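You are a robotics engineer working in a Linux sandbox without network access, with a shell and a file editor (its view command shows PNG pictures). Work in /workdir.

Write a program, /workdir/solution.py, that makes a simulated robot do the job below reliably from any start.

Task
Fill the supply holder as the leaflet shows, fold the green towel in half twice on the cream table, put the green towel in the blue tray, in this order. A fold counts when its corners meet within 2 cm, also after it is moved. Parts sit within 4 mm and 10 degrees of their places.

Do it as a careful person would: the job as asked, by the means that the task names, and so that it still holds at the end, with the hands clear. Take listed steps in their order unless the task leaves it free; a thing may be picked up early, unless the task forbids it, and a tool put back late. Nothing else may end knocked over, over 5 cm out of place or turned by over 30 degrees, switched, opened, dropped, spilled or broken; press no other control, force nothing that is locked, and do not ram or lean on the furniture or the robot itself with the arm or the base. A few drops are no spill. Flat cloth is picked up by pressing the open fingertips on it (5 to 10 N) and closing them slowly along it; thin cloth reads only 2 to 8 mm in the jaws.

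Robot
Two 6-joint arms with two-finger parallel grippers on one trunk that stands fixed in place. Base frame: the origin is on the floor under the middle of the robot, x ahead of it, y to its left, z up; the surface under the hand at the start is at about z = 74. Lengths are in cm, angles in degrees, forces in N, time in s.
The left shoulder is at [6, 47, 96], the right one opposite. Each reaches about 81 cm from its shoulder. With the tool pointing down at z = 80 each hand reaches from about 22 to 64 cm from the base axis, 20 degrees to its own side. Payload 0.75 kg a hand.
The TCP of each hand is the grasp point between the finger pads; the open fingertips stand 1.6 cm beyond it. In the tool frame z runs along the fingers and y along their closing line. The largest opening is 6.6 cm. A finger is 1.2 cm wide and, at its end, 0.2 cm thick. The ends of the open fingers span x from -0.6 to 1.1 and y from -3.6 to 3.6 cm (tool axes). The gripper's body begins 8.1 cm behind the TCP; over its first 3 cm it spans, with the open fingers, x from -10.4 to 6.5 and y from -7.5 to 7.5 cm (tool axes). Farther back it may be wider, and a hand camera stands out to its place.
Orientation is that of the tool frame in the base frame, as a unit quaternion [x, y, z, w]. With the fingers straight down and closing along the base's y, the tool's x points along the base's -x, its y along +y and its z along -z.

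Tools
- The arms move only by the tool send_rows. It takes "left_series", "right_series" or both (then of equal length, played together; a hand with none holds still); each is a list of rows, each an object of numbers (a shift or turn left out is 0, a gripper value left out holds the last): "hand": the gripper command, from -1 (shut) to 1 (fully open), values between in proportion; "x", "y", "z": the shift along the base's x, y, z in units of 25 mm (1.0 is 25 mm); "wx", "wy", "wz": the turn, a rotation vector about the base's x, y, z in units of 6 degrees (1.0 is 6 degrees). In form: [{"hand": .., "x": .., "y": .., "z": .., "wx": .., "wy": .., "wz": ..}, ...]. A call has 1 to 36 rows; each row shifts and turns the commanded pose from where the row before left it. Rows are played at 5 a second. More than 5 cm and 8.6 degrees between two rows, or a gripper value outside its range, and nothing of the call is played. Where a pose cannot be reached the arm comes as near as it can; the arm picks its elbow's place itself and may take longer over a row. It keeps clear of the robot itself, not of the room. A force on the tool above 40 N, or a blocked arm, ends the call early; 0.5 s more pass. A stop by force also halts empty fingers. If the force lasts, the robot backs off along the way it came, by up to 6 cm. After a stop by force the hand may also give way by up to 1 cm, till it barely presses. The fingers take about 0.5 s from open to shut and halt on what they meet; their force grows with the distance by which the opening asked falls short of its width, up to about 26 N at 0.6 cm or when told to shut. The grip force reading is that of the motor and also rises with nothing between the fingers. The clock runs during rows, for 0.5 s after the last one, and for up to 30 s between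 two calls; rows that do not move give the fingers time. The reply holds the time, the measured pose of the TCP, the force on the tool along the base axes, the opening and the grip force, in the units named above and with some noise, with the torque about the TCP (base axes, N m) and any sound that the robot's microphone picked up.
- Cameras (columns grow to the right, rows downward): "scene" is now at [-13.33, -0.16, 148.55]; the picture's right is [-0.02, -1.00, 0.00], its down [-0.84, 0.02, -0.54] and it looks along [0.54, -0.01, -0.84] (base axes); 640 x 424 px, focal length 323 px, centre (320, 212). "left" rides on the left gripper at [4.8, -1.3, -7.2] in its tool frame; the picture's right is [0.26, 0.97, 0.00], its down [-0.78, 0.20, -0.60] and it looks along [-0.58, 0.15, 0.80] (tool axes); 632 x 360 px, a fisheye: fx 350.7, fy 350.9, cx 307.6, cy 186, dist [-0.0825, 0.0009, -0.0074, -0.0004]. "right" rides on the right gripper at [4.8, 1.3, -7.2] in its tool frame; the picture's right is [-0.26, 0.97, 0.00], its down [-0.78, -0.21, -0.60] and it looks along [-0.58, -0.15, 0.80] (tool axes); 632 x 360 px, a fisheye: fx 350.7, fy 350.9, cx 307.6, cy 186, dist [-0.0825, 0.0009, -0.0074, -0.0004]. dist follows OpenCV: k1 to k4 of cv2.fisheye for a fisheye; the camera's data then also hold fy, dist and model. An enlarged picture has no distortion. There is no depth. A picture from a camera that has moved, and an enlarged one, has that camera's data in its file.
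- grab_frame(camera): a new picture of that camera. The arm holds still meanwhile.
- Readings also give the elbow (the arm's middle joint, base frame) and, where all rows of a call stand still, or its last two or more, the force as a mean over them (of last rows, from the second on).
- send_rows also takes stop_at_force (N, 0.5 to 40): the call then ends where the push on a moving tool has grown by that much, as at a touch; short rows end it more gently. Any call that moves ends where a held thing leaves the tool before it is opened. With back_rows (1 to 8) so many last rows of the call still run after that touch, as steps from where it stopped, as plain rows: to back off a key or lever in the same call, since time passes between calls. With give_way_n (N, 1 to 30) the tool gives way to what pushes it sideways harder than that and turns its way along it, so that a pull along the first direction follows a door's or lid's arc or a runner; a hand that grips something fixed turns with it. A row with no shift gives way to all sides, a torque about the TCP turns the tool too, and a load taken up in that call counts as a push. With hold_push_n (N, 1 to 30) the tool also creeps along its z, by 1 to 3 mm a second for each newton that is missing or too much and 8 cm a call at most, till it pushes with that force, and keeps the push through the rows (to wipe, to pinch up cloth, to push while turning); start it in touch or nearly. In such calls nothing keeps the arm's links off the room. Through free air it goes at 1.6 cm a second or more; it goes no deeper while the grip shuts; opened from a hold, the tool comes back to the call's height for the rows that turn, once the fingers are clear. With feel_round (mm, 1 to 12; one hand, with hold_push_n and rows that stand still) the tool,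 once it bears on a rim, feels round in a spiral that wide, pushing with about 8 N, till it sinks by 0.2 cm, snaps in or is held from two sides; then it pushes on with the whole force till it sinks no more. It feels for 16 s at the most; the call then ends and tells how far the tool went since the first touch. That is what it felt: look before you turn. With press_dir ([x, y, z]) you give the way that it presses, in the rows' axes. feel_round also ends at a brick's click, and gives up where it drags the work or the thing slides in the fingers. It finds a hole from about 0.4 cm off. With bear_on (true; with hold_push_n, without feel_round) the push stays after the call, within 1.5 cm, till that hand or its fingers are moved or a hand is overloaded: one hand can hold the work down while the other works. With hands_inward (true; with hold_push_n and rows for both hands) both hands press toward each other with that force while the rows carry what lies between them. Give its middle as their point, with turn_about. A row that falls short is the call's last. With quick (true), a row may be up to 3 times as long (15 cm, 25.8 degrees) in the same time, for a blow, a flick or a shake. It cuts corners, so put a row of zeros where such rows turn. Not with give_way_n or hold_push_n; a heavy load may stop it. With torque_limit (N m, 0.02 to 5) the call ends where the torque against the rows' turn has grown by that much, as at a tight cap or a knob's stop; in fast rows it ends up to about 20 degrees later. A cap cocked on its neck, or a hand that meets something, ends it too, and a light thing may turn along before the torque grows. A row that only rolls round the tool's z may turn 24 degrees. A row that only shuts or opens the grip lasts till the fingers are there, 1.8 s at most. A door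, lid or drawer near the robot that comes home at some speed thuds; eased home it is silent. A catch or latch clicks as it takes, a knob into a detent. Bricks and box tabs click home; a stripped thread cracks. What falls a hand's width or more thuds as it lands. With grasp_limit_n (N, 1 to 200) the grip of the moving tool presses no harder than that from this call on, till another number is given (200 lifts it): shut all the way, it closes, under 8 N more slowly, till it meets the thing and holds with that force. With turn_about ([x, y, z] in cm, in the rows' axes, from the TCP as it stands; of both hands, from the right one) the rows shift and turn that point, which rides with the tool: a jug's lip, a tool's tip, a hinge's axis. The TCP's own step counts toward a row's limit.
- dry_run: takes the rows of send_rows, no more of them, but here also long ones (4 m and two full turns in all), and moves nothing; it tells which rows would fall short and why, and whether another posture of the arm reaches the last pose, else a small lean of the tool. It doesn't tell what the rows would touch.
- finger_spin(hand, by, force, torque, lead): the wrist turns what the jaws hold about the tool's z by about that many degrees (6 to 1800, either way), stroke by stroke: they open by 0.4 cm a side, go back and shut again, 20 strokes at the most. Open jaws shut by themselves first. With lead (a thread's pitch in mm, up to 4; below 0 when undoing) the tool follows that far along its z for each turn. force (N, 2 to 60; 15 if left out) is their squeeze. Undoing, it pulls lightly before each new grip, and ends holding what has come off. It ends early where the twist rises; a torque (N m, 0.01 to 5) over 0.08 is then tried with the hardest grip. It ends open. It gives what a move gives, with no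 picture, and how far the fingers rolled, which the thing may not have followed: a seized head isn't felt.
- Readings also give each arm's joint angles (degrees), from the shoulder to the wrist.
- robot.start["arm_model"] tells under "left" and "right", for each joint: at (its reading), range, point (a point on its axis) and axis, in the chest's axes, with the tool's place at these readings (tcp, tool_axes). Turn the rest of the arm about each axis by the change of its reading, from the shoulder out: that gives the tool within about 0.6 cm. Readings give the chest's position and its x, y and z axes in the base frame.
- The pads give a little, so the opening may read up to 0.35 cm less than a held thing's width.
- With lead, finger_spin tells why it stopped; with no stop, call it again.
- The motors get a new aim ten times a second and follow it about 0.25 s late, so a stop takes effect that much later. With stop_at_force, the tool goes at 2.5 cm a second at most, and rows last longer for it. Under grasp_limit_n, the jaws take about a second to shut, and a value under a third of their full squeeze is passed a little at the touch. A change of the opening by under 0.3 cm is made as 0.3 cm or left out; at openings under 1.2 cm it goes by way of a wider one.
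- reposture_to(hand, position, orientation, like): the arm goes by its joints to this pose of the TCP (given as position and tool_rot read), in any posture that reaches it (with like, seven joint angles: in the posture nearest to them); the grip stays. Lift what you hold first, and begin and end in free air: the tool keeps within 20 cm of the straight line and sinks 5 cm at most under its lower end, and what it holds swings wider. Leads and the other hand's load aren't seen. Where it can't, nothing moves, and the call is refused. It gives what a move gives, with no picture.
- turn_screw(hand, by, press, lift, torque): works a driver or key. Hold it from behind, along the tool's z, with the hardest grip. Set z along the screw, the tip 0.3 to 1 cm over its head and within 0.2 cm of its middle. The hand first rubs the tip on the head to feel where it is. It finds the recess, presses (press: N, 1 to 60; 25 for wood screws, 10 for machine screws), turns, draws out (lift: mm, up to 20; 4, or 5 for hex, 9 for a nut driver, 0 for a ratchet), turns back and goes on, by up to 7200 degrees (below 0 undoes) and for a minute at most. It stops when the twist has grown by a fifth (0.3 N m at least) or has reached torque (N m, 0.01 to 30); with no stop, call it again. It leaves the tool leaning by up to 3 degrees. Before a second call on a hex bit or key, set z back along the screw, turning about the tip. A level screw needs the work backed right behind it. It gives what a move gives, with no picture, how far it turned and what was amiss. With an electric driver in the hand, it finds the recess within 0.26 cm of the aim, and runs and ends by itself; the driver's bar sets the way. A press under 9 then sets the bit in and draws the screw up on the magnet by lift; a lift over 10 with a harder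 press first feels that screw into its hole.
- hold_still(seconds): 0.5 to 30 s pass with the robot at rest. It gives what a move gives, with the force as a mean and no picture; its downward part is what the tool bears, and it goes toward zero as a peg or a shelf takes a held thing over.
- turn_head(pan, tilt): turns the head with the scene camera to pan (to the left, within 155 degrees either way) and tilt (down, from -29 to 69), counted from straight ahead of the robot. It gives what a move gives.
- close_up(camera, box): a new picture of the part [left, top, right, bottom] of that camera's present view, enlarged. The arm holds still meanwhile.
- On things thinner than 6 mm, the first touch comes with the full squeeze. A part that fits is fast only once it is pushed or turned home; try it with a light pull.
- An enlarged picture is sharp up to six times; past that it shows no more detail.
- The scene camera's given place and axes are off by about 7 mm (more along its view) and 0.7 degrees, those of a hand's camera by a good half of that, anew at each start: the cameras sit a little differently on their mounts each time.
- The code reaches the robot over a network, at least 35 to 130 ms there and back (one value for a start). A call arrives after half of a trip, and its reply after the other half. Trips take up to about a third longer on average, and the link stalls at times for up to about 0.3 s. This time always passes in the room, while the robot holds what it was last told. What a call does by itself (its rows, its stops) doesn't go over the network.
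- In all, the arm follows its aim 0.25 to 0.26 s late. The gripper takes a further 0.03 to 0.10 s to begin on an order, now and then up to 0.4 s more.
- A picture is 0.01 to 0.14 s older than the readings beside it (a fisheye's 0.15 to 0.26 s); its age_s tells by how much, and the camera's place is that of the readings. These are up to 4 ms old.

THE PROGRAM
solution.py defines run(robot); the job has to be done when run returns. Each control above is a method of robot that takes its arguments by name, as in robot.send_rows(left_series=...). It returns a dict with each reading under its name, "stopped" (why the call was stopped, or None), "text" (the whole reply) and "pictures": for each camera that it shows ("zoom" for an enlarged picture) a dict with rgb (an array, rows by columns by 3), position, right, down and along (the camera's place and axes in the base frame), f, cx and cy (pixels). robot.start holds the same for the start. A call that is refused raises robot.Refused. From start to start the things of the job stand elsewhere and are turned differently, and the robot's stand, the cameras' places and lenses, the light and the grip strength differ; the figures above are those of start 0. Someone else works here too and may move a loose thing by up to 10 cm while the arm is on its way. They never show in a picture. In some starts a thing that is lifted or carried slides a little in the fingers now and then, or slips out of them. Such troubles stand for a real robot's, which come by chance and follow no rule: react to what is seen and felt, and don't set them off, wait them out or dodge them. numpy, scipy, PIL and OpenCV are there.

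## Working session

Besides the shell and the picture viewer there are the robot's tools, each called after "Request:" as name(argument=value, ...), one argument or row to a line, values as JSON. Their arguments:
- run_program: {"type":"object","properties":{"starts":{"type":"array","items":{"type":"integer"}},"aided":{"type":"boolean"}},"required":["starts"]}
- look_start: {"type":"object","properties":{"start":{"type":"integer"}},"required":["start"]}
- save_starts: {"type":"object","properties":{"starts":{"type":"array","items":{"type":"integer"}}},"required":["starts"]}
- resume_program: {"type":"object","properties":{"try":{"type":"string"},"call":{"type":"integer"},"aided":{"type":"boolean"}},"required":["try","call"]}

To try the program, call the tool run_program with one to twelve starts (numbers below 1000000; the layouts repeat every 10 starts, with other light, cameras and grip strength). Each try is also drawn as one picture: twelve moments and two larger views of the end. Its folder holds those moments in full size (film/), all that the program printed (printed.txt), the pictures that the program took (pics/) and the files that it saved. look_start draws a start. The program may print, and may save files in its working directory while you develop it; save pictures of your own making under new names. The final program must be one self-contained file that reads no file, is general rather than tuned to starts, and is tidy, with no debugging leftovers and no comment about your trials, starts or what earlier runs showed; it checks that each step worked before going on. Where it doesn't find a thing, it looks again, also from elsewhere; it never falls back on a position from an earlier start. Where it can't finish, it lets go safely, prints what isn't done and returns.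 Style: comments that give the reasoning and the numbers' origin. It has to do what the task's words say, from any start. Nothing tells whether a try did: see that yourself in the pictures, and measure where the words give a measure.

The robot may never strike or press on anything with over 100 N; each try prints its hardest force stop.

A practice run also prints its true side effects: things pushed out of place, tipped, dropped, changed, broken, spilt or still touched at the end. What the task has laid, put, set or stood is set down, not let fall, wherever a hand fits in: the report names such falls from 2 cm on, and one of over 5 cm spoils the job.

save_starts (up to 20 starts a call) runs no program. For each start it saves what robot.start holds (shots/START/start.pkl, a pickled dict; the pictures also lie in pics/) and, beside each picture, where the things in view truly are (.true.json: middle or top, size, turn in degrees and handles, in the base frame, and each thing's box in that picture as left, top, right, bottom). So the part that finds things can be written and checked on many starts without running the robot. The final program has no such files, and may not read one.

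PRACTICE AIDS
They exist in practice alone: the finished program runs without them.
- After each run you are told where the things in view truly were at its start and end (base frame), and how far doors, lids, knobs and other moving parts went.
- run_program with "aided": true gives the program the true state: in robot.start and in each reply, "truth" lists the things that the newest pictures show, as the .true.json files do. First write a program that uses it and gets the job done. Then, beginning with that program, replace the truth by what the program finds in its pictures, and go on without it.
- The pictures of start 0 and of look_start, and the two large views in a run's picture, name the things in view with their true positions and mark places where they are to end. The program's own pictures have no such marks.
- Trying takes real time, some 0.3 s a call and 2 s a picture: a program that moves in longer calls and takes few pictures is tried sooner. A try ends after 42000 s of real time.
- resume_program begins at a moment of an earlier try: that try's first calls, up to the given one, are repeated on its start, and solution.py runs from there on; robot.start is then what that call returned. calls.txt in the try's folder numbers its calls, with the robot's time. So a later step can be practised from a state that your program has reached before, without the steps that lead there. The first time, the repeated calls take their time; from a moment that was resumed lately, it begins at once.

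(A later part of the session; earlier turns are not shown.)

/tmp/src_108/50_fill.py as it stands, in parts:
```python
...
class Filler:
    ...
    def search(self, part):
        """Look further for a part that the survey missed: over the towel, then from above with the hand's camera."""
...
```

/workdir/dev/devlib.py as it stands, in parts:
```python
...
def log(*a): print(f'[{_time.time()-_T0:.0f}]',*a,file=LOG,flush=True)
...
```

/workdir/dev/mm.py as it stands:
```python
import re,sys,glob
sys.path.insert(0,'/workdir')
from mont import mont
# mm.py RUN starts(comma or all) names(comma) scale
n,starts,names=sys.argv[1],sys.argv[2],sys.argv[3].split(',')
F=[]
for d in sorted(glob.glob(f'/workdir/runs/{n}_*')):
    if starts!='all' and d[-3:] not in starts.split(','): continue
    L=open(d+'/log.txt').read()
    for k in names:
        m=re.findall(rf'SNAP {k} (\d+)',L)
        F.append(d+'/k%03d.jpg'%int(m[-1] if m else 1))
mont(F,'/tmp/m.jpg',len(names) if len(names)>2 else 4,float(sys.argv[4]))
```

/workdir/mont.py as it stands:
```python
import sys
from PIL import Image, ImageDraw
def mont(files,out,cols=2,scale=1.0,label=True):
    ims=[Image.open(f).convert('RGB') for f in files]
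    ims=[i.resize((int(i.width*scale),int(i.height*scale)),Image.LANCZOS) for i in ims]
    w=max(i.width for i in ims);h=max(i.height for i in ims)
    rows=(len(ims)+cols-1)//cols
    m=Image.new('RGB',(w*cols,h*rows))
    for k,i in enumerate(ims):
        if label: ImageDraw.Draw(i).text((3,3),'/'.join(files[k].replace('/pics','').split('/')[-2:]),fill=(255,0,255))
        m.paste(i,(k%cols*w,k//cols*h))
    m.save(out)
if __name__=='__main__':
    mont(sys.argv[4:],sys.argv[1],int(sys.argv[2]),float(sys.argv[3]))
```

```bash
cd /workdir && cat > /tmp/p.py <<'EOF'
import glob,re,numpy as np
# table pats: position of the pat relative to C2 and the change of C2's height
R=[]
for d in sorted(glob.glob('runs/10[3-9]_*')):
    try: L=open(d+'/log.txt').read().split('\n')
    except: continue
    for i,l in enumerate(L):
        if 'before pat' in l and '74.  ]' in l:
            m=re.search(r'before pat \[(.*?)\] (\[[^\[\]]*\])\+(\[\[.*\]\]) max',l)
            if not m: continue
            p=np.array(m.group(1).split(),float); c0=np.array(eval(m.group(2))); c=np.array(eval(m.group(3)))
            off=np.array(re.search(r'pat \[(.*?)\]',L[i+1]).group(1).split(),float)
            nx=[x for x in L[i:] if 'SEEN folded twice' in x]
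            if not nx: continue
            m=re.search(r'(\[[^\[\]]*\])\+(\[\[.*\]\]) max',nx[0]); c2=np.array(eval(m.group(2)))
            rel=p+off-c0-c[1]
            R.append([rel[0],rel[1],c[1,2],c2[1,2],c[1,1]-c[0,1],c2[1,1]-c2[0,1]])
R=np.array(R); print(len(R),R.mean(0).round(2),R.std(0).round(2))
A=np.c_[np.ones(len(R)),R[:,:3]]; w=np.linalg.lstsq(A,R[:,3],rcond=None)[0]; print(w.round(2),(R[:,3]-A@w).std())
for lo,hi in((-9,0.6),(0.6,1.0),(1.0,1.4),(1.4,1.8),(1.8,9)):
    k=(R[:,0]>lo)&(R[:,0]<=hi); print('x',lo,hi,k.sum(),R[k][:,2:4].mean(0).round(2))
for lo,hi in((-9,-1.5),(-1.5,-1),(-1,-0.5),(-0.5,0),(0,9)):
    k=(R[:,1]>lo)&(R[:,1]<=hi); print('y',lo,hi,k.sum(),R[k][:,2:4].mean(0).round(2))
EOF
python3 /tmp/p.py
```

```text
68 [ 1.29 -0.96  1.47  1.   -0.55 -0.4 ] [0.99 0.87 0.36 0.21 0.2  0.21]
[ 0.52 -0.03 -0.04  0.33] 0.1688090090499633
x -9 0.6 16 [1.51 1.09]
x 0.6 1.0 12 [1.57 0.98]
x 1.0 1.4 10 [1.36 1.  ]
x 1.4 1.8 9 [1.46 1.  ]
x 1.8 9 21 [1.44 0.93]
y -9 -1.5 18 [1.41 1.03]
y -1.5 -1 12 [1.27 0.94]
y -1 -0.5 14 [1.52 1.02]
y -0.5 0 12 [1.64 0.96]
y 0 9 12 [1.53 1.02]
```

```bash
cd /workdir && cat > dev/t11.py <<'EOF'
import glob,re,sys,numpy as np
def C(l):
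    m=re.search(r'(\[[^\[\]]*\])\+(\[\[.*\]\]) max (\S+) top (\S+)',l); return (np.array(eval(m.group(2))),m.group(3),np.array(eval(m.group(1)))) if m else None
f=lambda c:' '.join('%4.1f'%v for v in c)
S=[]
for n in sys.argv[1:]:
  for d in sorted(glob.glob(f'runs/{n}_*')):
    L=open(d+'/log.txt').read().split('\n')
    def after(p,q=None):
        i=max([k for k,l in enumerate(L) if q in l]) if q else 0
        return next((l for l in L[i:] if p in l),'')
    ls=[[l for l in L if 'SEEN folded twice' in l][-1],after('SNAP freed'),after('SNAP in'),after('SNAP dropped'),after('SNAP pressed','SNAP dropped'),after('SNAP drawn')]
    cs=[C(l) for l in ls]
    print(d[5:8],d[-3:],f"j{sum('jiggled' in l for l in L)}",' | '.join(f"{f(c[0][:,1])} z{c[0][1][2]:4.1f}" if c else '-' for c in cs))
    if all(cs): S.append([np.r_[c[0][:,1],c[0][1][2]] for c in cs])
print('mean      ',' | '.join(f"{f(c[:3])} z{c[3]:4.1f}" for c in np.mean(S,0)))
EOF
python3 dev/t11.py 109; python3 dev/mm.py 109 637,616,621 freed,in,dropped 0.75
```

```text
109 615 j0  0.3 -0.3 -1.3 z 1.5 |  0.2 -0.2 -1.3 z 1.0 |  0.3 -0.1 -1.2 z 0.9 |  0.3 -0.1 -1.2 z 0.8 |  0.3 -0.1 -1.2 z 0.9 | -0.5 -1.1 -0.6 z 1.4
109 616 j1 -0.2 -0.6 -1.2 z 0.9 | -0.2 -0.7 -1.2 z 0.7 | -0.2 -0.7 -1.2 z 0.6 | -0.3 -0.7 -1.2 z 0.6 | -0.2 -0.7 -1.2 z 0.6 | -0.4 -1.2 -0.7 z 1.2
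109 618 j1  0.2 -0.4 -1.2 z 1.0 |  0.2 -0.4 -1.2 z 0.6 |  0.1 -0.4 -1.2 z 0.7 |  0.2 -0.5 -1.2 z 0.7 |  0.2 -0.5 -1.2 z 0.8 | -0.4 -1.5 -0.8 z 1.0
109 619 j2  0.3 -0.2 -1.2 z 1.4 |  0.3  0.0 -1.2 z 0.9 |  0.3  0.0 -1.2 z 0.9 |  0.3 -0.1 -1.2 z 1.0 |  0.2 -0.1 -1.2 z 0.9 | -0.4 -1.5 -0.4 z 1.5
109 620 j1 -0.2 -0.6 -1.3 z 1.3 | -0.3 -0.6 -1.3 z 0.9 | -0.2 -0.5 -1.3 z 0.8 | -0.3 -0.6 -1.3 z 1.0 | -0.3 -0.6 -1.3 z 0.9 | -0.5 -1.3 -0.6 z 1.3
109 621 j0 -0.5 -0.8 -1.3 z 1.2 | -0.5 -0.9 -1.3 z 0.9 | -0.5 -0.9 -1.2 z 0.7 | -0.5 -0.9 -1.3 z 0.8 | -0.5 -0.9 -1.2 z 0.7 | -0.8 -1.2 -0.2 z 1.1
109 622 j1  0.4 -0.9 -1.4 z 1.0 |  0.4 -0.9 -1.4 z 0.5 |  0.4 -0.8 -1.4 z 0.5 |  0.3 -1.0 -1.5 z 0.7 |  0.3 -0.9 -1.5 z 0.5 | -0.1 -1.5 -1.2 z 1.2
109 623 j0 -0.2 -0.6 -1.3 z 0.6 | -0.2 -0.7 -1.4 z 0.3 | -0.2 -0.8 -1.3 z 0.7 | -0.2 -0.8 -1.3 z 0.7 | -0.2 -0.8 -1.3 z 0.7 | -0.6 -1.5 -0.2 z 0.9
109 624 j1 -0.4 -0.9 -1.5 z 1.0 | -0.4 -0.9 -1.4 z 0.4 | -0.4 -0.8 -1.4 z 0.1 | -0.4 -0.8 -1.4 z 0.2 | -0.4 -0.8 -1.4 z 0.2 | -0.7 -1.5 -0.9 z 1.3
109 627 j1 -0.4 -0.7 -1.2 z 1.1 | -0.6 -0.9 -1.3 z 0.8 | -0.5 -0.4 -1.3 z 0.5 | -0.5 -0.4 -1.3 z 0.5 | -0.5 -0.4 -1.3 z 0.5 | -0.9 -1.4 -0.3 z 1.3
109 628 j0 -0.3 -0.7 -1.4 z 0.8 | -0.4 -0.9 -1.4 z 0.6 | -0.4 -0.7 -1.3 z 0.8 | -0.5 -0.7 -1.4 z 0.8 | -0.3 -0.5 -1.2 z 0.7 | -0.3 -0.5  0.0 z-0.2
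109 637 j0 -0.6 -1.0 -1.5 z 1.0 | -0.5 -1.0 -1.4 z 0.5 | -0.6 -0.9 -1.4 z 0.4 | -0.6 -1.0 -1.4 z 0.4 | -0.6 -1.0 -1.4 z 0.4 | -0.6 -2.0 -1.1 z 1.4
mean       -0.1 -0.6 -1.3 z 1.1 | -0.2 -0.7 -1.3 z 0.7 | -0.2 -0.6 -1.3 z 0.6 | -0.2 -0.6 -1.3 z 0.7 | -0.2 -0.6 -1.3 z 0.7 | -0.5 -1.4 -0.6 z 1.1
```

View /tmp/m.jpg

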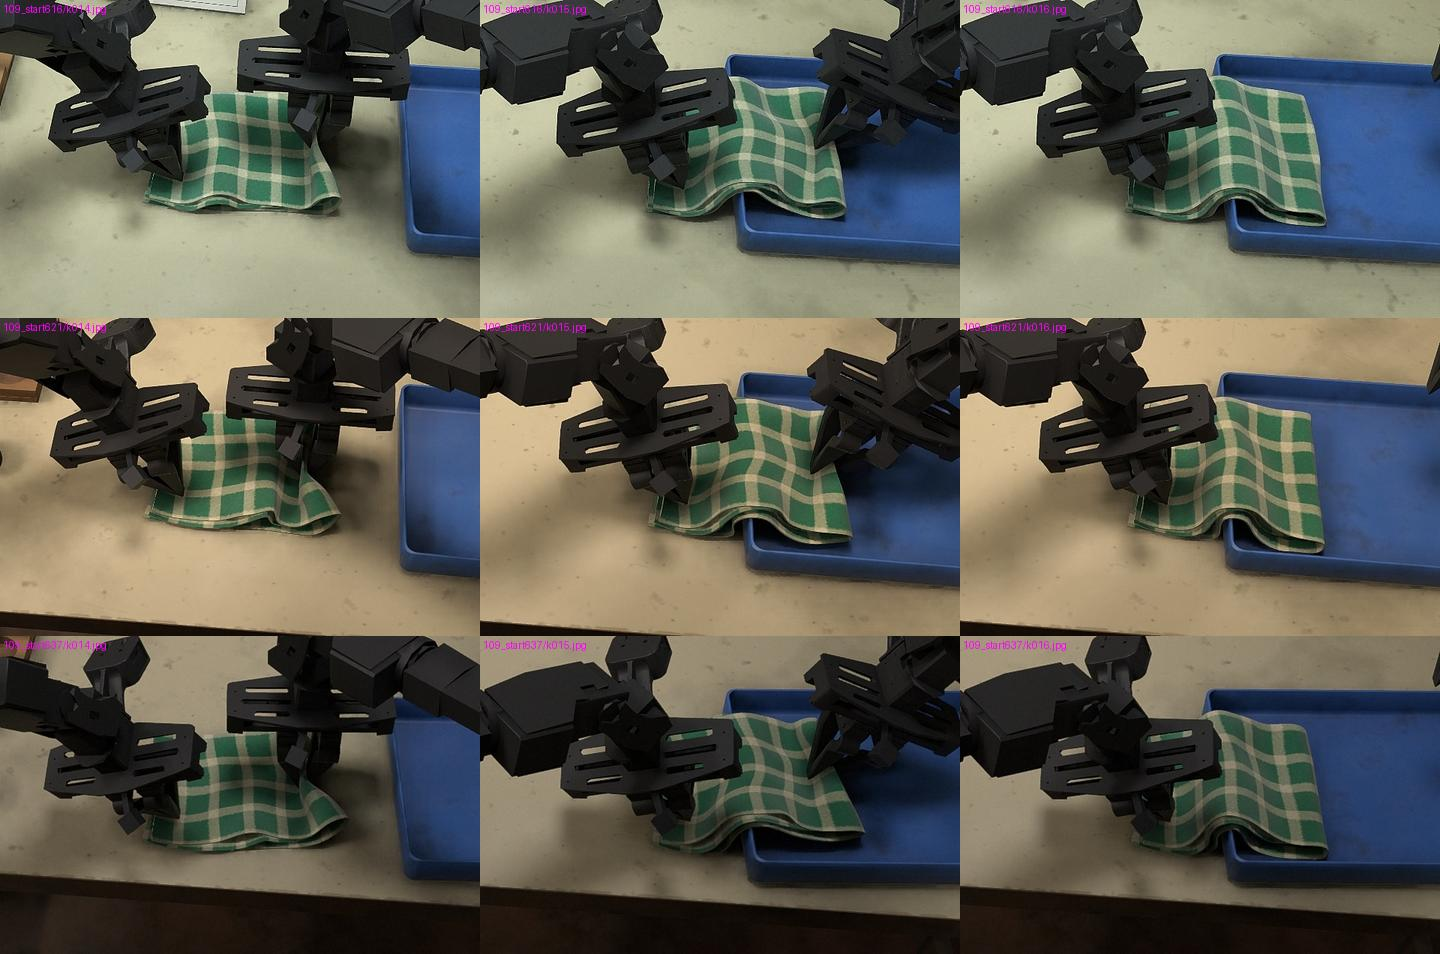

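```bash
cd /workdir && cat > /tmp/q.py <<'EOF'
import glob,re,sys,numpy as np
def C(l):
    m=re.search(r'(\[[^\[\]]*\])\+(\[\[.*\]\]) max (\S+) top (\S+)',l); return np.array(eval(m.group(2))) if m else None
rows=[]
for n in ('105','106','107','108','109'):
  for d in sorted(glob.glob(f'runs/{n}_*')):
    L=open(d+'/log.txt').read().split('\n'); g=lambda p,k=0:([l for l in L if p in l] or [''])[k]
    P=eval(g('VAR').split('VAR')[1]) if g('VAR') else {}
    a,b=C(g('SNAP dropped',-1)),C(g('SNAP drawn',-1))
    if a is None or b is None: continue
    end=-float(g('  end ',-1).split()[-1])
    feed=P.get('feed',2.5 if n=='109' else 0)
    rows.append((feed,P.get('in'),n,d[-3:],round(end,1),sum('jiggled' in l for l in L),(b-a)[:,1].round(1),b[1,2],b[0,2]))
for r in sorted(rows,key=lambda r:r[0]): print(*r)
EOF
python3 /tmp/q.py
```

```text
0 4 105 468 8.7 0 [ 0.  -1.5  0.8] 1.1 0.1
0 4 105 469 10.6 0 [-0.1 -1.3  0. ] 0.8 0.2
0 4 105 470 17.1 0 [0.5 1.2 0.8] -1.4 -0.1
0 4 105 471 17.7 0 [0.8 0.4 0.5] -1.6 -0.9
0 4 105 472 9.8 0 [ 0.  -0.5  1. ] 1.2 0.2
0 4 105 473 8.7 0 [-1.  -1.4  0.9] 0.9 0.1
0 4 105 474 11.9 0 [1.  1.3 1.4] -2.9 -2.4
0 4 105 475 9.1 0 [-0.7 -2.3 -0.2] 1.7 0.3
0 4 105 476 8.8 0 [-0.5 -1.7  1.2] 1.3 0.1
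0 4 105 477 10.3 0 [-0.4 -0.6  1. ] 1.3 0.1
0 4 105 478 12.7 0 [-0.4 -1.3  1. ] 1.0 0.1
0 4 105 479 12.2 0 [ 0.1 -0.4  1.2] 0.2 0.0
0 5 106 480 -0.9 0 [-0.4 -1.   1. ] 1.1 0.1
0 5 106 481 11.3 2 [-0.3 -0.9  1. ] 1.6 0.1
0 5 106 483 10.1 2 [-0.4 -0.9  0.9] 1.4 0.1
0 3.5 106 484 11.4 0 [-0.5 -0.8  0.6] 0.6 0.0
0 3.5 106 485 10.9 0 [-0.1 -1.5 -0.1] -0.5 -0.2
0 5 106 486 -1.0 0 [-0.6 -0.8  1. ] -0.2 -0.7
0 3.5 106 487 10.9 3 [-0.2 -0.6  0.4] 1.4 0.3
0 5 106 488 10.6 0 [-0.6 -0.8 -0.3] 1.2 0.2
0 5 106 489 11.3 0 [-0.3 -1.5  0.3] -0.5 -0.1
0 5 106 490 11.4 0 [-0.2 -1.2  0.6] 1.0 0.1
1.4 4 107 492 10.3 1 [-0.1 -0.7  0.4] 1.2 0.1
1.4 4 107 493 11.4 0 [ 0.2 -0.1  0.3] -0.2 -0.2
1.4 3 107 496 9.7 2 [-0.5 -1.1  0.5] 1.4 0.1
1.4 3 107 602 11.2 2 [-0.2 -0.7  0.3] 1.2 0.1
1.4 4.5 107 607 11.3 2 [ 0.2 -0.3  1.1] -1.3 -1.2
1.5 3.5 106 482 11.2 2 [-0.1 -0.4  0.1] 1.1 0.1
1.5 3.5 106 491 -0.8 0 [-1.  -1.6  1. ] 0.5 -0.5
1.5 3.5 108 603 11.4 2 [-0.5 -1.   0.6] 1.5 0.1
1.5 4.5 108 604 11.7 0 [-1.2 -1.3  1. ] 1.2 0.3
1.5 3.5 108 605 10.3 2 [-0.4 -0.9  0.3] 1.4 0.1
1.5 3.5 108 608 11.9 0 [-0.4 -0.7  0.1] 0.7 0.3
1.5 3.5 108 609 10.9 1 [-0.3 -0.7  0.8] 1.6 0.1
1.5 4.5 108 610 10.1 2 [-0.3 -1.1  0.7] 1.1 0.2
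1.5 4.5 108 617 10.6 3 [-0.1 -0.5  0.5] 1.4 0.1
1.7 4 107 499 10.7 2 [-0.1 -0.7  0.6] 1.2 0.1
1.7 3 107 600 11.3 0 [-0.7 -0.7  0.5] 0.0 -0.3
2.0 4.5 107 495 11.7 0 [0.2 0.2 1.2] 0.0 0.0
2.0 4.5 107 601 11.3 1 [-0.2 -0.1  1.1] 0.2 -0.1
2.3 4.5 107 494 10.4 2 [-0.3 -0.7  1.3] 1.2 0.2
2.3 3 107 497 12.8 0 [-0.1 -0.4  1.3] -0.5 -0.2
2.3 3 107 498 11.0 0 [-0.5 -0.8  0.3] 1.3 0.1
2.5 3.5 108 606 10.1 2 [-0.6 -1.2  0.8] 1.1 0.1
2.5 4.5 108 611 11.0 1 [ 0.1 -0.2  0.7] 1.4 0.1
2.5 4.5 108 612 11.3 1 [ 0.  -0.3  1. ] 1.2 0.1
2.5 3.5 108 613 10.6 2 [-0.2 -0.5  0.7] 1.3 0.2
2.5 4.5 108 614 10.1 3 [-0.2 -0.8  0.5] 1.4 0.1
2.5 4.5 109 615 11.3 0 [-0.8 -1.   0.6] 1.4 0.1
2.5 4.0 109 616 11.8 1 [-0.1 -0.5  0.5] 1.2 0.1
2.5 4.5 109 618 11.4 1 [-0.6 -1.   0.4] 1.0 0.2
2.5 4.0 109 619 9.1 2 [-0.7 -1.4  0.8] 1.5 0.1
2.5 4.0 109 620 10.0 1 [-0.2 -0.7  0.7] 1.3 0.1
2.5 4.5 109 621 11.8 0 [-0.3 -0.3  1.1] 1.1 0.1
2.5 4.0 109 622 12.5 1 [-0.4 -0.5  0.3] 1.2 0.2
2.5 4.5 109 623 11.5 0 [-0.4 -0.7  1.1] 0.9 0.1
2.5 4.5 109 624 10.9 1 [-0.3 -0.7  0.5] 1.3 0.2
2.5 4.5 109 627 12.6 1 [-0.4 -1.   1. ] 1.3 0.1
2.5 4.0 109 628 12.5 0 [0.2 0.2 1.4] -0.2 -0.1
2.5 4.0 109 637 11.6 0 [ 0.  -1.   0.3] 1.4 0.2
```

```bash
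cd /workdir && cat src/10_geometry.py src/30_calib.py
```

```text
"""Fill the supply holder as the leaflet shows, fold the towel twice, and put it in the tray.

The scene camera finds the things, by their colours and known shapes. The arms' readings are off by up to some
centimetres at the fingertips, so each hand's camera measures its arm's error against those same things and
steers the last part of every grasp and fit. Lengths are in cm, angles in degrees, forces in N.
"""
import copy
import itertools

import cv2
import numpy as np
from scipy.optimize import least_squares, linear_sum_assignment
from scipy.spatial.transform import Rotation

TABLE = 74.0                       # height of the table top (task text)
AHEAD, LEFT, UP = np.eye(3)
DOWN = np.diag([-1.0, 1.0, -1.0])  # fingers straight down, closing along y
TIP = 1.6                          # open fingertips beyond the TCP (task text)
FULL = 6.6                         # the largest opening (task text)


class Trouble(Exception):
    """A step did not work."""


class Setback(Trouble):
    """An attempt did not work, but may be made again."""


# ---------------------------------------------------------------- geometry

def rot(degrees):
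    """Rotation matrix of a rotation vector in degrees."""
    return Rotation.from_rotvec(np.asarray(degrees, float), degrees=True).as_matrix()


def rotvec(matrix):
    return Rotation.from_matrix(matrix).as_rotvec(degrees=True)


def unit(v):
    v = np.asarray(v, float)
    return v / (np.linalg.norm(v, axis=-1, keepdims=True) + 1e-12)


def norm(v):
    return np.linalg.norm(v, axis=-1)


def heading(v):
    return np.degrees(np.arctan2(v[1], v[0]))


def at(xy, z):
    """The point(s) xy at height z."""
    xy = np.asarray(xy, float)[..., :2]
    return np.concatenate([xy, np.full(xy.shape[:-1] + (1,), float(z))], axis=-1)


def sample(image, uv, outside=0):
    """Bilinear look-up of an image at an array of pixel places."""
    flat = np.nan_to_num(np.asarray(uv, np.float32).reshape(-1, 2), nan=-9).clip(-9, 30000)
    rows = np.pad(flat, ((0, -len(flat) % 1024), (0, 0))).reshape(-1, 1024, 2)  # remap limits its width
    out = cv2.remap(image, rows, None, cv2.INTER_LINEAR, borderValue=(outside,) * 3)
    return out.reshape((-1,) + image.shape[2:])[:len(flat)].reshape(np.shape(uv)[:-1] + image.shape[2:])


def blur(image, sigma):
    return cv2.GaussianBlur(image.astype(np.float32), (0, 0), sigma)


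def disc(radius):
    size = 2 * int(round(radius)) + 1
    return cv2.getStructuringElement(cv2.MORPH_ELLIPSE, (size, size))


class View:
    """A picture with its camera (pinhole or fisheye)."""

    def __init__(self, picture):
        self.rgb = np.ascontiguousarray(picture["rgb"], np.uint8)
        self.pos = np.array(picture["position"], float)
        u, _, vt = np.linalg.svd(np.column_stack([picture[k] for k in ("right", "down", "along")]))
        self.axes = u @ vt
        self.focal = np.array([picture["f"], picture.get("fy", picture["f"])], float)
        self.centre = np.array([picture["cx"], picture["cy"]], float)
        self.size = np.array(self.rgb.shape[1::-1])
        self.dist = np.array(picture["dist"], float) if picture.get("model") == "fisheye" else None
        self.maps = {}  # colour maps, made when first needed

    def _bend(self, angle):
        return angle * (1 + sum(k * angle ** (2 * i + 2) for i, k in enumerate(self.dist)))

    def project(self, points):
        c = (np.asarray(points, float) - self.pos) @ self.axes
        if self.dist is None:
            return self.centre + self.focal * c[..., :2] / np.maximum(c[..., 2:], 1e-3)
        r = norm(c[..., :2])[..., None] + 1e-9
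        angle = np.minimum(np.arctan2(r, c[..., 2:]), 1.3)  # the lens model folds back beyond this
        return self.centre + self.focal * c[..., :2] * self._bend(angle) / r

    def rays(self, uv):
        m = (np.asarray(uv, float) - self.centre) / self.focal
        if self.dist is None:
            return unit(at(m, 1)) @ self.axes.T
        r = norm(m)[..., None] + 1e-9
        angles = np.linspace(0, 1.3, 400)
        angle = np.interp(r, self._bend(angles), angles)
        return np.concatenate([m / r * np.sin(angle), np.cos(angle)], axis=-1) @ self.axes.T

    def on_plane(self, uv, z):
        """Where the pixels' rays meet the level plane at height z."""
        d = self.rays(uv)
        return self.pos + d * (z - self.pos[2]) / np.minimum(d[..., 2:], -1e-3)

    def inside(self, uv, margin=0):
        return np.all((uv >= margin) & (uv <= self.size - 1 - margin), axis=-1)

    def moved(self, change, pivot):
        """This view with its camera turned about pivot (change[:3], degrees) and shifted (change[3:])."""
        view, turn = copy.copy(self), rot(change[:3])
        view.axes = turn @ self.axes
        view.pos = pivot + turn @ (self.pos - pivot) + change[3:]
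        return view


class Plan:
    """A square grid over a level rectangle, for looking at the table straight from above."""

    def __init__(self, low, high, cell, z):
        self.low, self.cell, self.z = np.array(low, float)[:2], cell, z
        self.shape = tuple(np.ceil((np.array(high)[:2] - self.low) / cell).astype(int))[::-1]
        self.points = self.place(np.dstack(np.meshgrid(np.arange(self.shape[1]), np.arange(self.shape[0]))))

    def place(self, ij):
        return at(self.low + np.asarray(ij) * self.cell, self.z)

    def index(self, points):
        return (np.asarray(points)[..., :2] - self.low) / self.cell

    def draw(self, view, image):
        return sample(image, view.project(self.points))

# ---------------------------------------------------------------- where the hands truly are

def greenness(rgb):
    """How far green exceeds both other colours: about 0.16 on the towel's checks, 0 on table and tray."""
    c = blur(rgb, 0.7)
    return np.clip((c[..., 1] - np.maximum(c[..., 0], c[..., 2])) / (c.sum(2) + 30), 0, 1)


def finger_mask(arm, view, margin=9):
    """The pixels of a hand picture that the fingers or the lens's dark corners may hide."""
    mask = np.zeros(view.rgb.shape[:2], np.uint8)
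    for rings in finger_rings(arm.width):
        uv = view.project(view.tcp + rings @ view.tool.T)
        for near, far in zip(uv, uv[1:]):
            cv2.fillConvexPoly(mask, cv2.convexHull(np.vstack([near, far]).astype(np.int32)), 1)
    pixels = np.dstack(np.meshgrid(np.arange(view.size[0]), np.arange(view.size[1])))
    return cv2.dilate(mask | (norm(pixels - view.centre) > 312), disc(margin))


def find_mount(arm, views):
    """The hand camera's true less given place, from where the open fingertips show; None if they don't.

    The views have different backgrounds, so only the black fingers are dark in all of them.
    """
    view = views[-1]
    tips = view.tcp + np.array([[0.6, s * (arm.width / 2 + 0.06), TIP] for s in (-1, 1)]) @ view.tool.T
    value, seen = np.max([blur(v.rgb, 1.0).max(2) for v in views], axis=0), []
    for tip, side in zip(tips, (-1, 1)):
        expected = view.project(tip)
        u, v = view.project(tip + view.tool @ [0.0, side * 0.9, -2.6]).astype(int)  # well inside that finger
        dark = (value < 1.4 * np.percentile(value[v - 15:v + 16, u - 15:u + 16], 40) + 20).astype(np.uint8)
        labels = cv2.connectedComponents(dark & cv2.dilate(cv2.morphologyEx(dark, cv2.MORPH_OPEN, disc(4)), disc(4)))[1]
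        finger = np.bincount(labels[v - 15:v + 16, u - 15:u + 16].ravel(), minlength=2)[1:].argmax() + 1
        pixels = np.argwhere(labels == finger)[:, ::-1]
        pixels = pixels[norm(pixels - expected) < 55]
        if len(pixels) < 100:
            return None
        outward = unit(view.project(tip + view.tool @ [0.1, -side * 0.04, 0]) - expected)
        seen.append(pixels[np.argsort(pixels @ outward)[-3:]].mean(0))
    fit = least_squares(lambda d: (view.project(tips - view.tool @ d) - seen).ravel(), np.zeros(3))
    return fit.x if np.abs(fit.fun).max() < 3 and norm(fit.x) < 1.8 else None


def match_towel(view, mask, plan, pattern, span):
    """Move a hand camera till its picture of the flat towel matches pattern (greenness on plan).

    All turns up to span degrees are tried, since the checks repeat. Returns (correlation, change).
    """
    uv = np.dstack(np.meshgrid(np.arange(6, view.size[0] - 6, 4), np.arange(4, view.size[1] - 4, 4))).reshape(-1, 2)
    uv = uv[(mask[uv[:, 1], uv[:, 0]] == 0) & (view.rays(uv)[:, 2] < -0.55)]
    rays, green, tcp = view.rays(uv), greenness(view.rgb), view.tcp

    def standard(values):
        return (values - values.mean(-1, keepdims=True)) / (values.std(-1, keepdims=True) + 1e-6)

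    def hits(change, every):
        turn = rot(change[:3])
        origin, d = tcp + turn @ (view.pos - tcp) + change[3:], rays[::every] @ turn.T
        return plan.index(origin + d * (plan.z - origin[2]) / d[:, 2:])

    def refine(change, reference, seen, every):
        def misfit(x):
            return standard(sample(reference, hits(x, every))) - seen

        def slopes(x):  # wide differences: the look-up resolves 1/32 pixel only
            return np.column_stack([(misfit(x + e) - misfit(x - e)) / (2 * e.max())
                                    for e in np.diag([0.1] * 3 + [0.03] * 3)])
        fit = least_squares(misfit, change, slopes, loss="soft_l1", f_scale=0.5, max_nfev=25, x_scale=[3] * 3 + [1] * 3)
        return 1 - np.mean(fit.fun ** 2) / 2, fit.x

    coarse, seen = blur(pattern, 0.35 / plan.cell), standard(sample(blur(green, 4), uv[::5]))
    shifts = np.array(list(itertools.product(np.arange(-2, 2.1), repeat=2)))
    candidates = []
    for turn in itertools.product(np.arange(-span, span + 0.1, 2), repeat=3):
        scores = standard(sample(coarse, hits(np.r_[turn, 0, 0, 0], 5) + shifts[:, None] / plan.cell)) @ seen
        candidates.append((scores.max(), np.r_[turn, shifts[scores.argmax()], 0]))
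    candidates.sort(key=lambda c: -c[0])
    _, best = max((refine(c, coarse, seen, 5) for _, c in candidates[:8]), key=lambda c: c[0])
    return refine(best, blur(pattern, 0.1 / plan.cell), standard(sample(blur(green, 1), uv)), 1)


def sight_towel(arm, towel):
    """Learn the arm's error here from a hand picture of the flat towel. False if the towel doesn't match."""
    view = arm.look()
    check_unmoved(arm.rig, towel.view, towel.outline, "green", "towel")
    score, change = match_towel(view, finger_mask(arm, view), towel.plan, towel.pattern, 3 if arm.sightings else 9)
    if score > 0.8:
        arm.correct(change)
    log('sight',arm.side,round(score,2),change) #DEV
    return score > 0.8


def first_sighting(arm, towel):
    """Find the hand camera's mount and then the arm's error, over the middle of the flat towel."""
    views = []
    for ahead, aside in ((-7, 2), (-10, 5), (-10, 12), (-5, 8), (-12, 0)):
        arm.go(arm.reachable(towel.middle + [ahead, arm.sign * aside, 0], 14, DOWN), speed=17, opening=FULL)
        if arm.mount is None:
            views.append(arm.look())
            arm.mount = find_mount(arm, views) if len(views) > 1 else None
            log('mount',arm.side,len(views),arm.mount) #DEV
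        if arm.mount is not None and sight_towel(arm, towel):
            return
    if not sight_towel(arm, towel):
        raise Setback(f"the {arm.side} hand's camera does not recognise the towel")


def sight_thing(arm, view, thing, span, others=()):
    """Learn the arm's error here, up to about span cm, from a fixed thing's edges in a hand picture."""
    mask = finger_mask(arm, view)
    start = rough_shift(view, thing, span, others, mask)
    spread = np.array([1.5, 1.5, 1.5, 0.5, 0.5, 0.4]) * span
    change, share = align(view, thing, spread, (12, 8, 5, 3, 2, 2), view.tcp, start, others, mask)
    log(' thing',type(thing).__name__,change,round(share,2),len(seen_edges(view,thing,others,mask)[0])) #DEV
    keep(view,[thing.moved(change,view.tcp)]+list(others[-1:]),others[:-1],mask) #DEV
    if share > 0.4:
        arm.correct(-change)
    return share > 0.4


def check_unmoved(rig, before, points, colour, name):
    """Someone else may have moved the thing round these points since the scene picture before was taken.
    Its colour then shows where there was none; a hand that is now in the way only hides some of it."""
    plan = Plan(points.min(0) - 2.5, points.max(0) + 2.5, 0.2, TABLE)
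    now = rig.zoom(block(plan.points[0, 0], plan.points[-1, -1]))
    was = cv2.dilate(plan.draw(before, colour_map(before, colour)), disc(2)) > 0.1
    new = (plan.draw(now, colour_map(now, colour)) > 0.7) & ~was & before.inside(before.project(plan.points))
    log('  new',name,round(new.sum()*plan.cell**2,1)) #DEV
    if new.sum() * plan.cell ** 2 > 8:
        raise Setback(f"the {name} has been moved")
```

```bash
cd /workdir && sed -n 1,134p src/40_survey.py; sed -n 200,270p src/40_survey.py
```

```text
# ---------------------------------------------------------------- finding the things

WORK_AREA = ([15, -65], [100, 65])                # the table top as far as the arms reach, and some more
OVERVIEW = [[22, 56, TABLE], [22, -50, TABLE], [90, 60, TABLE + 14], [90, -50, TABLE]]
HEAD_VIEWS = [(5, 50), (20, 46), (-10, 54)]       # pan and tilt; the first shows all of WORK_AREA
TOWEL_SIZE = np.array([28.0, 40.0])               # flat, along x and y (measured in the scene camera's pictures)


class Leaflet(Solid):
    """The leaflet as an obstacle: a sheet of 43 by 29 cm that leans back by at least 15 degrees."""

    def __init__(self, left, right):
        """From the lower corners of its last drawing; its foot ends 1.7 cm before and beside the right one."""
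        along = unit(left - right)
        back = np.cross(along, UP)
        super().__init__(at(right - 1.7 * (along + back), TABLE), np.column_stack([back, along, UP]) @ rot([0, 15, 0]))

    def gap(self, points):
        return box_gap(points, [0, 0, -5], [20, 43, 29])


def block(low, high):
    """The eight corners of a box."""
    return np.array(list(itertools.product(*zip(low, high))), float)


def rectangles(view, colour, z, size):
    """Patches of a colour that might be a level rectangle of this size (long, short), the likeliest first:
    the middle of each, and axes with x along its long side."""
    plan, found = Plan(*WORK_AREA, 0.3, z), []
    for contour in blobs(plan.draw(view, colour_map(view, colour)) > 0.4, close=2, least=0.4 * np.prod(size) / 0.09):
        middle, sides, angle = cv2.minAreaRect(contour)
        misfit = norm(np.log(np.sort(sides)[::-1] * plan.cell / size)) + 1 - cv2.contourArea(contour) / np.prod(sides)
        yaw = angle + (90 if sides[1] > sides[0] else 0)
        found.append((misfit, at(plan.place(middle), TABLE), rot([0, 0, (yaw + 90) % 180 - 90])))
    return [f[1:] for f in sorted(found, key=lambda f: f[0]) if f[0] < 1.0]


def fit_in_scene(view, thing):
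    """The thing moved to where a scene picture shows it, and the share of its edges found there.

    Its known size tells its distance, so its height over the table shows the camera's own error.
    """
    sight, fits = thing.pos - view.pos, []
    for height in (0, -2.5, 2.5):   # that error reaches 3 cm, which is more than one fit draws in
        guess = thing.posed(thing.pos + sight * height / sight[2], thing.axes)
        start = rough_shift(view, guess, 1.6)
        change, share = align(view, guess, [0.5, 0.5, 6, 2, 2, 1.5], (12, 8, 6, 4, 3, 2), start=start)
        fits.append((guess.moved(change, guess.pos), share))
    return max(fits, key=lambda fit: fit[1])


def find_holder(rig, overview):
    size = [Holder.WIDTH, Holder.DEPTH]
    for middle, _ in rectangles(overview, "wood", TABLE + 1, size)[:3]:
        view = rig.zoom(middle + block([-11, -15, 0], [11, 15, 4]))
        for middle, axes in rectangles(view, "wood", TABLE + 1, size)[:1]:
            ways = [axes @ rot([0, 0, turn]) for turn in (90, -90)]
            holder, share = max((fit_in_scene(view, Holder(middle - way[:, 0] * size[1] / 2, way)) for way in ways),
                                key=lambda fit: fit[1])
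            if share > 0.5:
                return holder
    return None


def find_tray(rig, overview):
    for middle, _ in rectangles(overview, "blue", TABLE + 2, 2 * Tray.HALF + 1)[:2]:
        view = rig.zoom(middle + block([-19, -17, 0], [19, 17, 4]))
        for middle, axes in rectangles(view, "blue", TABLE + 2, 2 * Tray.HALF + 1)[:1]:
            axes = rot([0, 0, (heading(axes[:, 0]) + 135) % 180 - 135])   # its x ahead or to the right
            tray, share = fit_in_scene(view, Tray(middle, axes))
            if share > 0.4:
                return tray
    return None


def find_table_edge(rig, overview):
    """x of the table's near edge in front of the robot, or of as much of it as the robot's stand lets be seen."""
    plan = Plan([15, -22], [60, 22], 0.25, TABLE)
    top = cv2.morphologyEx((plan.draw(overview, colour_map(overview, "cream")) > 0.5).astype(np.uint8),
                           cv2.MORPH_OPEN, disc(1))
    return plan.low[0] + plan.cell * np.percentile(top.argmax(1)[top.any(1)], 30) if top.any() else None


def read_panel(view, contour):
    """If the patch is the leaflet's drawing of the filled holder from above: which part is at which seat,
    and the leaflet."""
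    hull = cv2.convexHull(contour)
    corners = cv2.approxPolyDP(hull, 0.04 * cv2.arcLength(hull, True), True)[:, 0].astype(np.float32)
    if len(corners) != 4 or cv2.contourArea(corners) < 0.85 * cv2.contourArea(hull):
        return None
    corners = corners[[np.argmax(corners @ way) for way in ([-1, 1], [1, 1], [1, -1], [-1, -1])]]
    half, depth = Holder.WIDTH / 2, Holder.DEPTH   # the drawing has the pockets at the bottom, the pegs at the top
    plate = np.float32([[0, half], [0, -half], [depth, -half], [depth, half]])
    to_picture = cv2.getPerspectiveTransform(plate, corners)
    seats = Holder.PEGS + Holder.POCKETS
    match = np.zeros((len(PARTS), len(seats)))
    for (i, part), (j, seat) in itertools.product(enumerate(PARTS), enumerate(seats)):
        on_peg = j < len(Holder.PEGS)
        if on_peg == part.is_spool and (on_peg or part.radius < seat[2]):
            circle = ring([*seat[:2], 0], 0.3 if part.top_radius < 1 else 0.72 * part.radius)[:, :2]
            uv = cv2.perspectiveTransform(circle[None].astype(np.float32), to_picture)[0]
            shade = sample(colour_map(view, part.colour), uv)
            if part.colour == "orange":   # the bottle's white shoulder is larger than its cap, and not like wood
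                uv = cv2.perspectiveTransform(ring([*seat[:2], 0], 1.15)[None, :, :2].astype(np.float32), to_picture)[0]
                shade = np.minimum(sample(colour_map(view, "white") + colour_map(view, "cream"), uv), 1)
            match[i, j] = shade.mean()
    chosen = linear_sum_assignment(-match)
    if np.sort(match[chosen])[1] < 0.4 or match[chosen].min() == 0:   # five clear ones also settle the sixth
        return None
    return {PARTS[i].name: seats[j] for i, j in zip(*chosen)}, Leaflet(*view.on_plane(corners[:2], TABLE + 2.3))


def find_leaflet(rig, overview):
    """The seat of each part as the leaflet shows it, and the leaflet itself; None if it cannot be read."""
    def drawings(view, least):
        for contour in blobs(colour_map(view, "wood") > 0.3, close=1, least=least):
            shape = filled(cv2.convexHull(contour), view.rgb.shape)
            size = np.sqrt(shape.sum())
            around = cv2.dilate(shape, disc(0.15 * size + 1)) > cv2.dilate(shape, disc(0.05 * size))
            if colour_map(view, "white")[around].mean() > 0.4:
                yield contour

    found = list(drawings(overview, 60))
    if not found:
        return None
    found = [contour for contour in found if len(contour) > 0.5 * len(found[0])]   # not the bottle's label
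    view = rig.zoom(overview.on_plane(np.vstack(found), TABLE), margin=18)
    pixels = view.rgb.reshape(-1, 3)
    view.maps["table"] = np.median(pixels[pixels.min(1) > np.median(pixels.min(1))], axis=0) * CREAM / PAPER
    return next(filter(None, (read_panel(view, contour) for contour in drawings(view, 1000))), None)


    return [thing.moved(rig.scene_error, SCENE_PIVOT).levelled() for thing in (holder, tray)]


def locate(view, part, feet, others=(), mask=None, lift=0.0):
    """The part standing at the best of these places, or None. lift is how far its height may be off."""
    part = part.posed(part.pos, np.eye(3))
    foot, score = best_foot(view, part, feet, mask)
    if score < 0.55:
        return None
    part = part.posed(foot, np.eye(3))
    pixels = view.focal[0] / norm(foot - view.pos)   # per cm
    reaches = [max(k * pixels, 2) for k in (0.4, 0.25, 0.15, 0.08, 0.05)]
    change, share = align(view, part, [0, 0, 0, 0.5, 0.5, lift], reaches, others=others, mask=mask)
    return part.moved(change, foot) if share > 0.35 else None


# How a fallen part may come to rest: on either end, on its side, or leaning on something.
ATTITUDES = [np.eye(3), rot([180, 0, 0])] + [rot([0, 0, yaw]) @ rot([0, tilt, 0]) for tilt, step in
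                                             ((30, 45), (60, 30), (90, 15), (120, 30)) for yaw in range(0, 360, step)]


def locate_fallen(view, part, middles, others=(), mask=None, depth=0.2, least=0.25, attitudes=ATTITUDES):
    """The part in one of these attitudes or near it, with its middle at the best of these places, or None.

    depth is how far its height may be off. A true fit's merit is about 0.6, that of the room's clutter under
    0.2; least is the merit that is asked for.
    """
    view, pixels = in_shade(view), view.focal[0] / norm(middles.mean(0) - view.pos)   # per cm
    shade = colour_map(view, part.colour) * (1 if mask is None else 1 - mask)
    spots = sample(cv2.dilate(blur(shade, pixels) - blur(shade, 3 * pixels), disc(1.7 * pixels)), view.project(middles))
    middles = middles[spots >= 0.3 * spots.max()]   # near a patch of its colour that is about its size
    guesses, fits = [], []
    for axes in attitudes:
        turned = part.posed(-part.waist * axes[:, 2], axes)
        rims = middles[:, None] + np.vstack([turned.rims(), turned.pos])
        gaps = [rims[..., 2].min(1) - TABLE] + [other.distance(rims).min(1) for other in others]
        possible = (gaps[0] > -0.8) & (np.min(gaps, axis=0) < 0.9)   # neither sunk in the table nor afloat
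        if part.is_spool:   # its ends are alike, so the one in view counts as its top
            possible &= (view.pos - middles) @ axes[:, 2] > 0
        if possible.any():
            feet = turned.pos + middles[possible]
            feet = feet[np.argsort(outline_scores(view, turned, feet, mask))[-3:], None] + cube(0.3, 3)
            scores = outline_scores(view, turned, feet.reshape(-1, 3), mask)
            guesses.append((scores.max(), part.posed(feet.reshape(-1, 3)[scores.argmax()], axes)))
    reaches = [max(k * pixels, 2) for k in (0.4, 0.25, 0.15, 0.1, 0.05, 0.05)]
    for _, guess in sorted(guesses, key=lambda guess: -guess[0])[:15]:
        change, share = align(view, guess, [10, 10, 10, 0.5, 0.5, depth], reaches, guess.middle,
                              others=others, mask=mask)
        fit = guess.moved(change, guess.middle)
        # Standing and lying are likelier than leaning.
        odds = np.interp(fit.tilt, [5, 20, 70, 85, 95, 110, 165, 175], [1.25, 0.75, 0.75, 1, 1, 0.75, 0.75, 1])
        fits.append((odds * share * outline_scores(view, fit, fit.pos[None], mask)[0], fit))
    merit, fit = max(fits, key=lambda fit: fit[0], default=(0, None))
    log('  fallen',part.name,len(middles),[round(g,2) for g in sorted(g[0] for g in guesses)[::-1][:3]],[(round(f[0],2),f[1].axes[:,2].round(1).tolist()) for f in sorted(fits,key=lambda f:-f[0])[:3]],fit and fit.middle) #DEV
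    return fit if merit > least else None


def cube(half, count):
    """A list of offsets on a cubic grid, count along each side."""
    return np.array(list(itertools.product(np.linspace(-half, half, count), repeat=3)))


def area(middle, half, z, cell=0.5):
    """A list of places on a level grid round middle."""
    return Plan(middle[:2] - half, middle[:2] + half + cell, cell, z).points.reshape(-1, 3)
```

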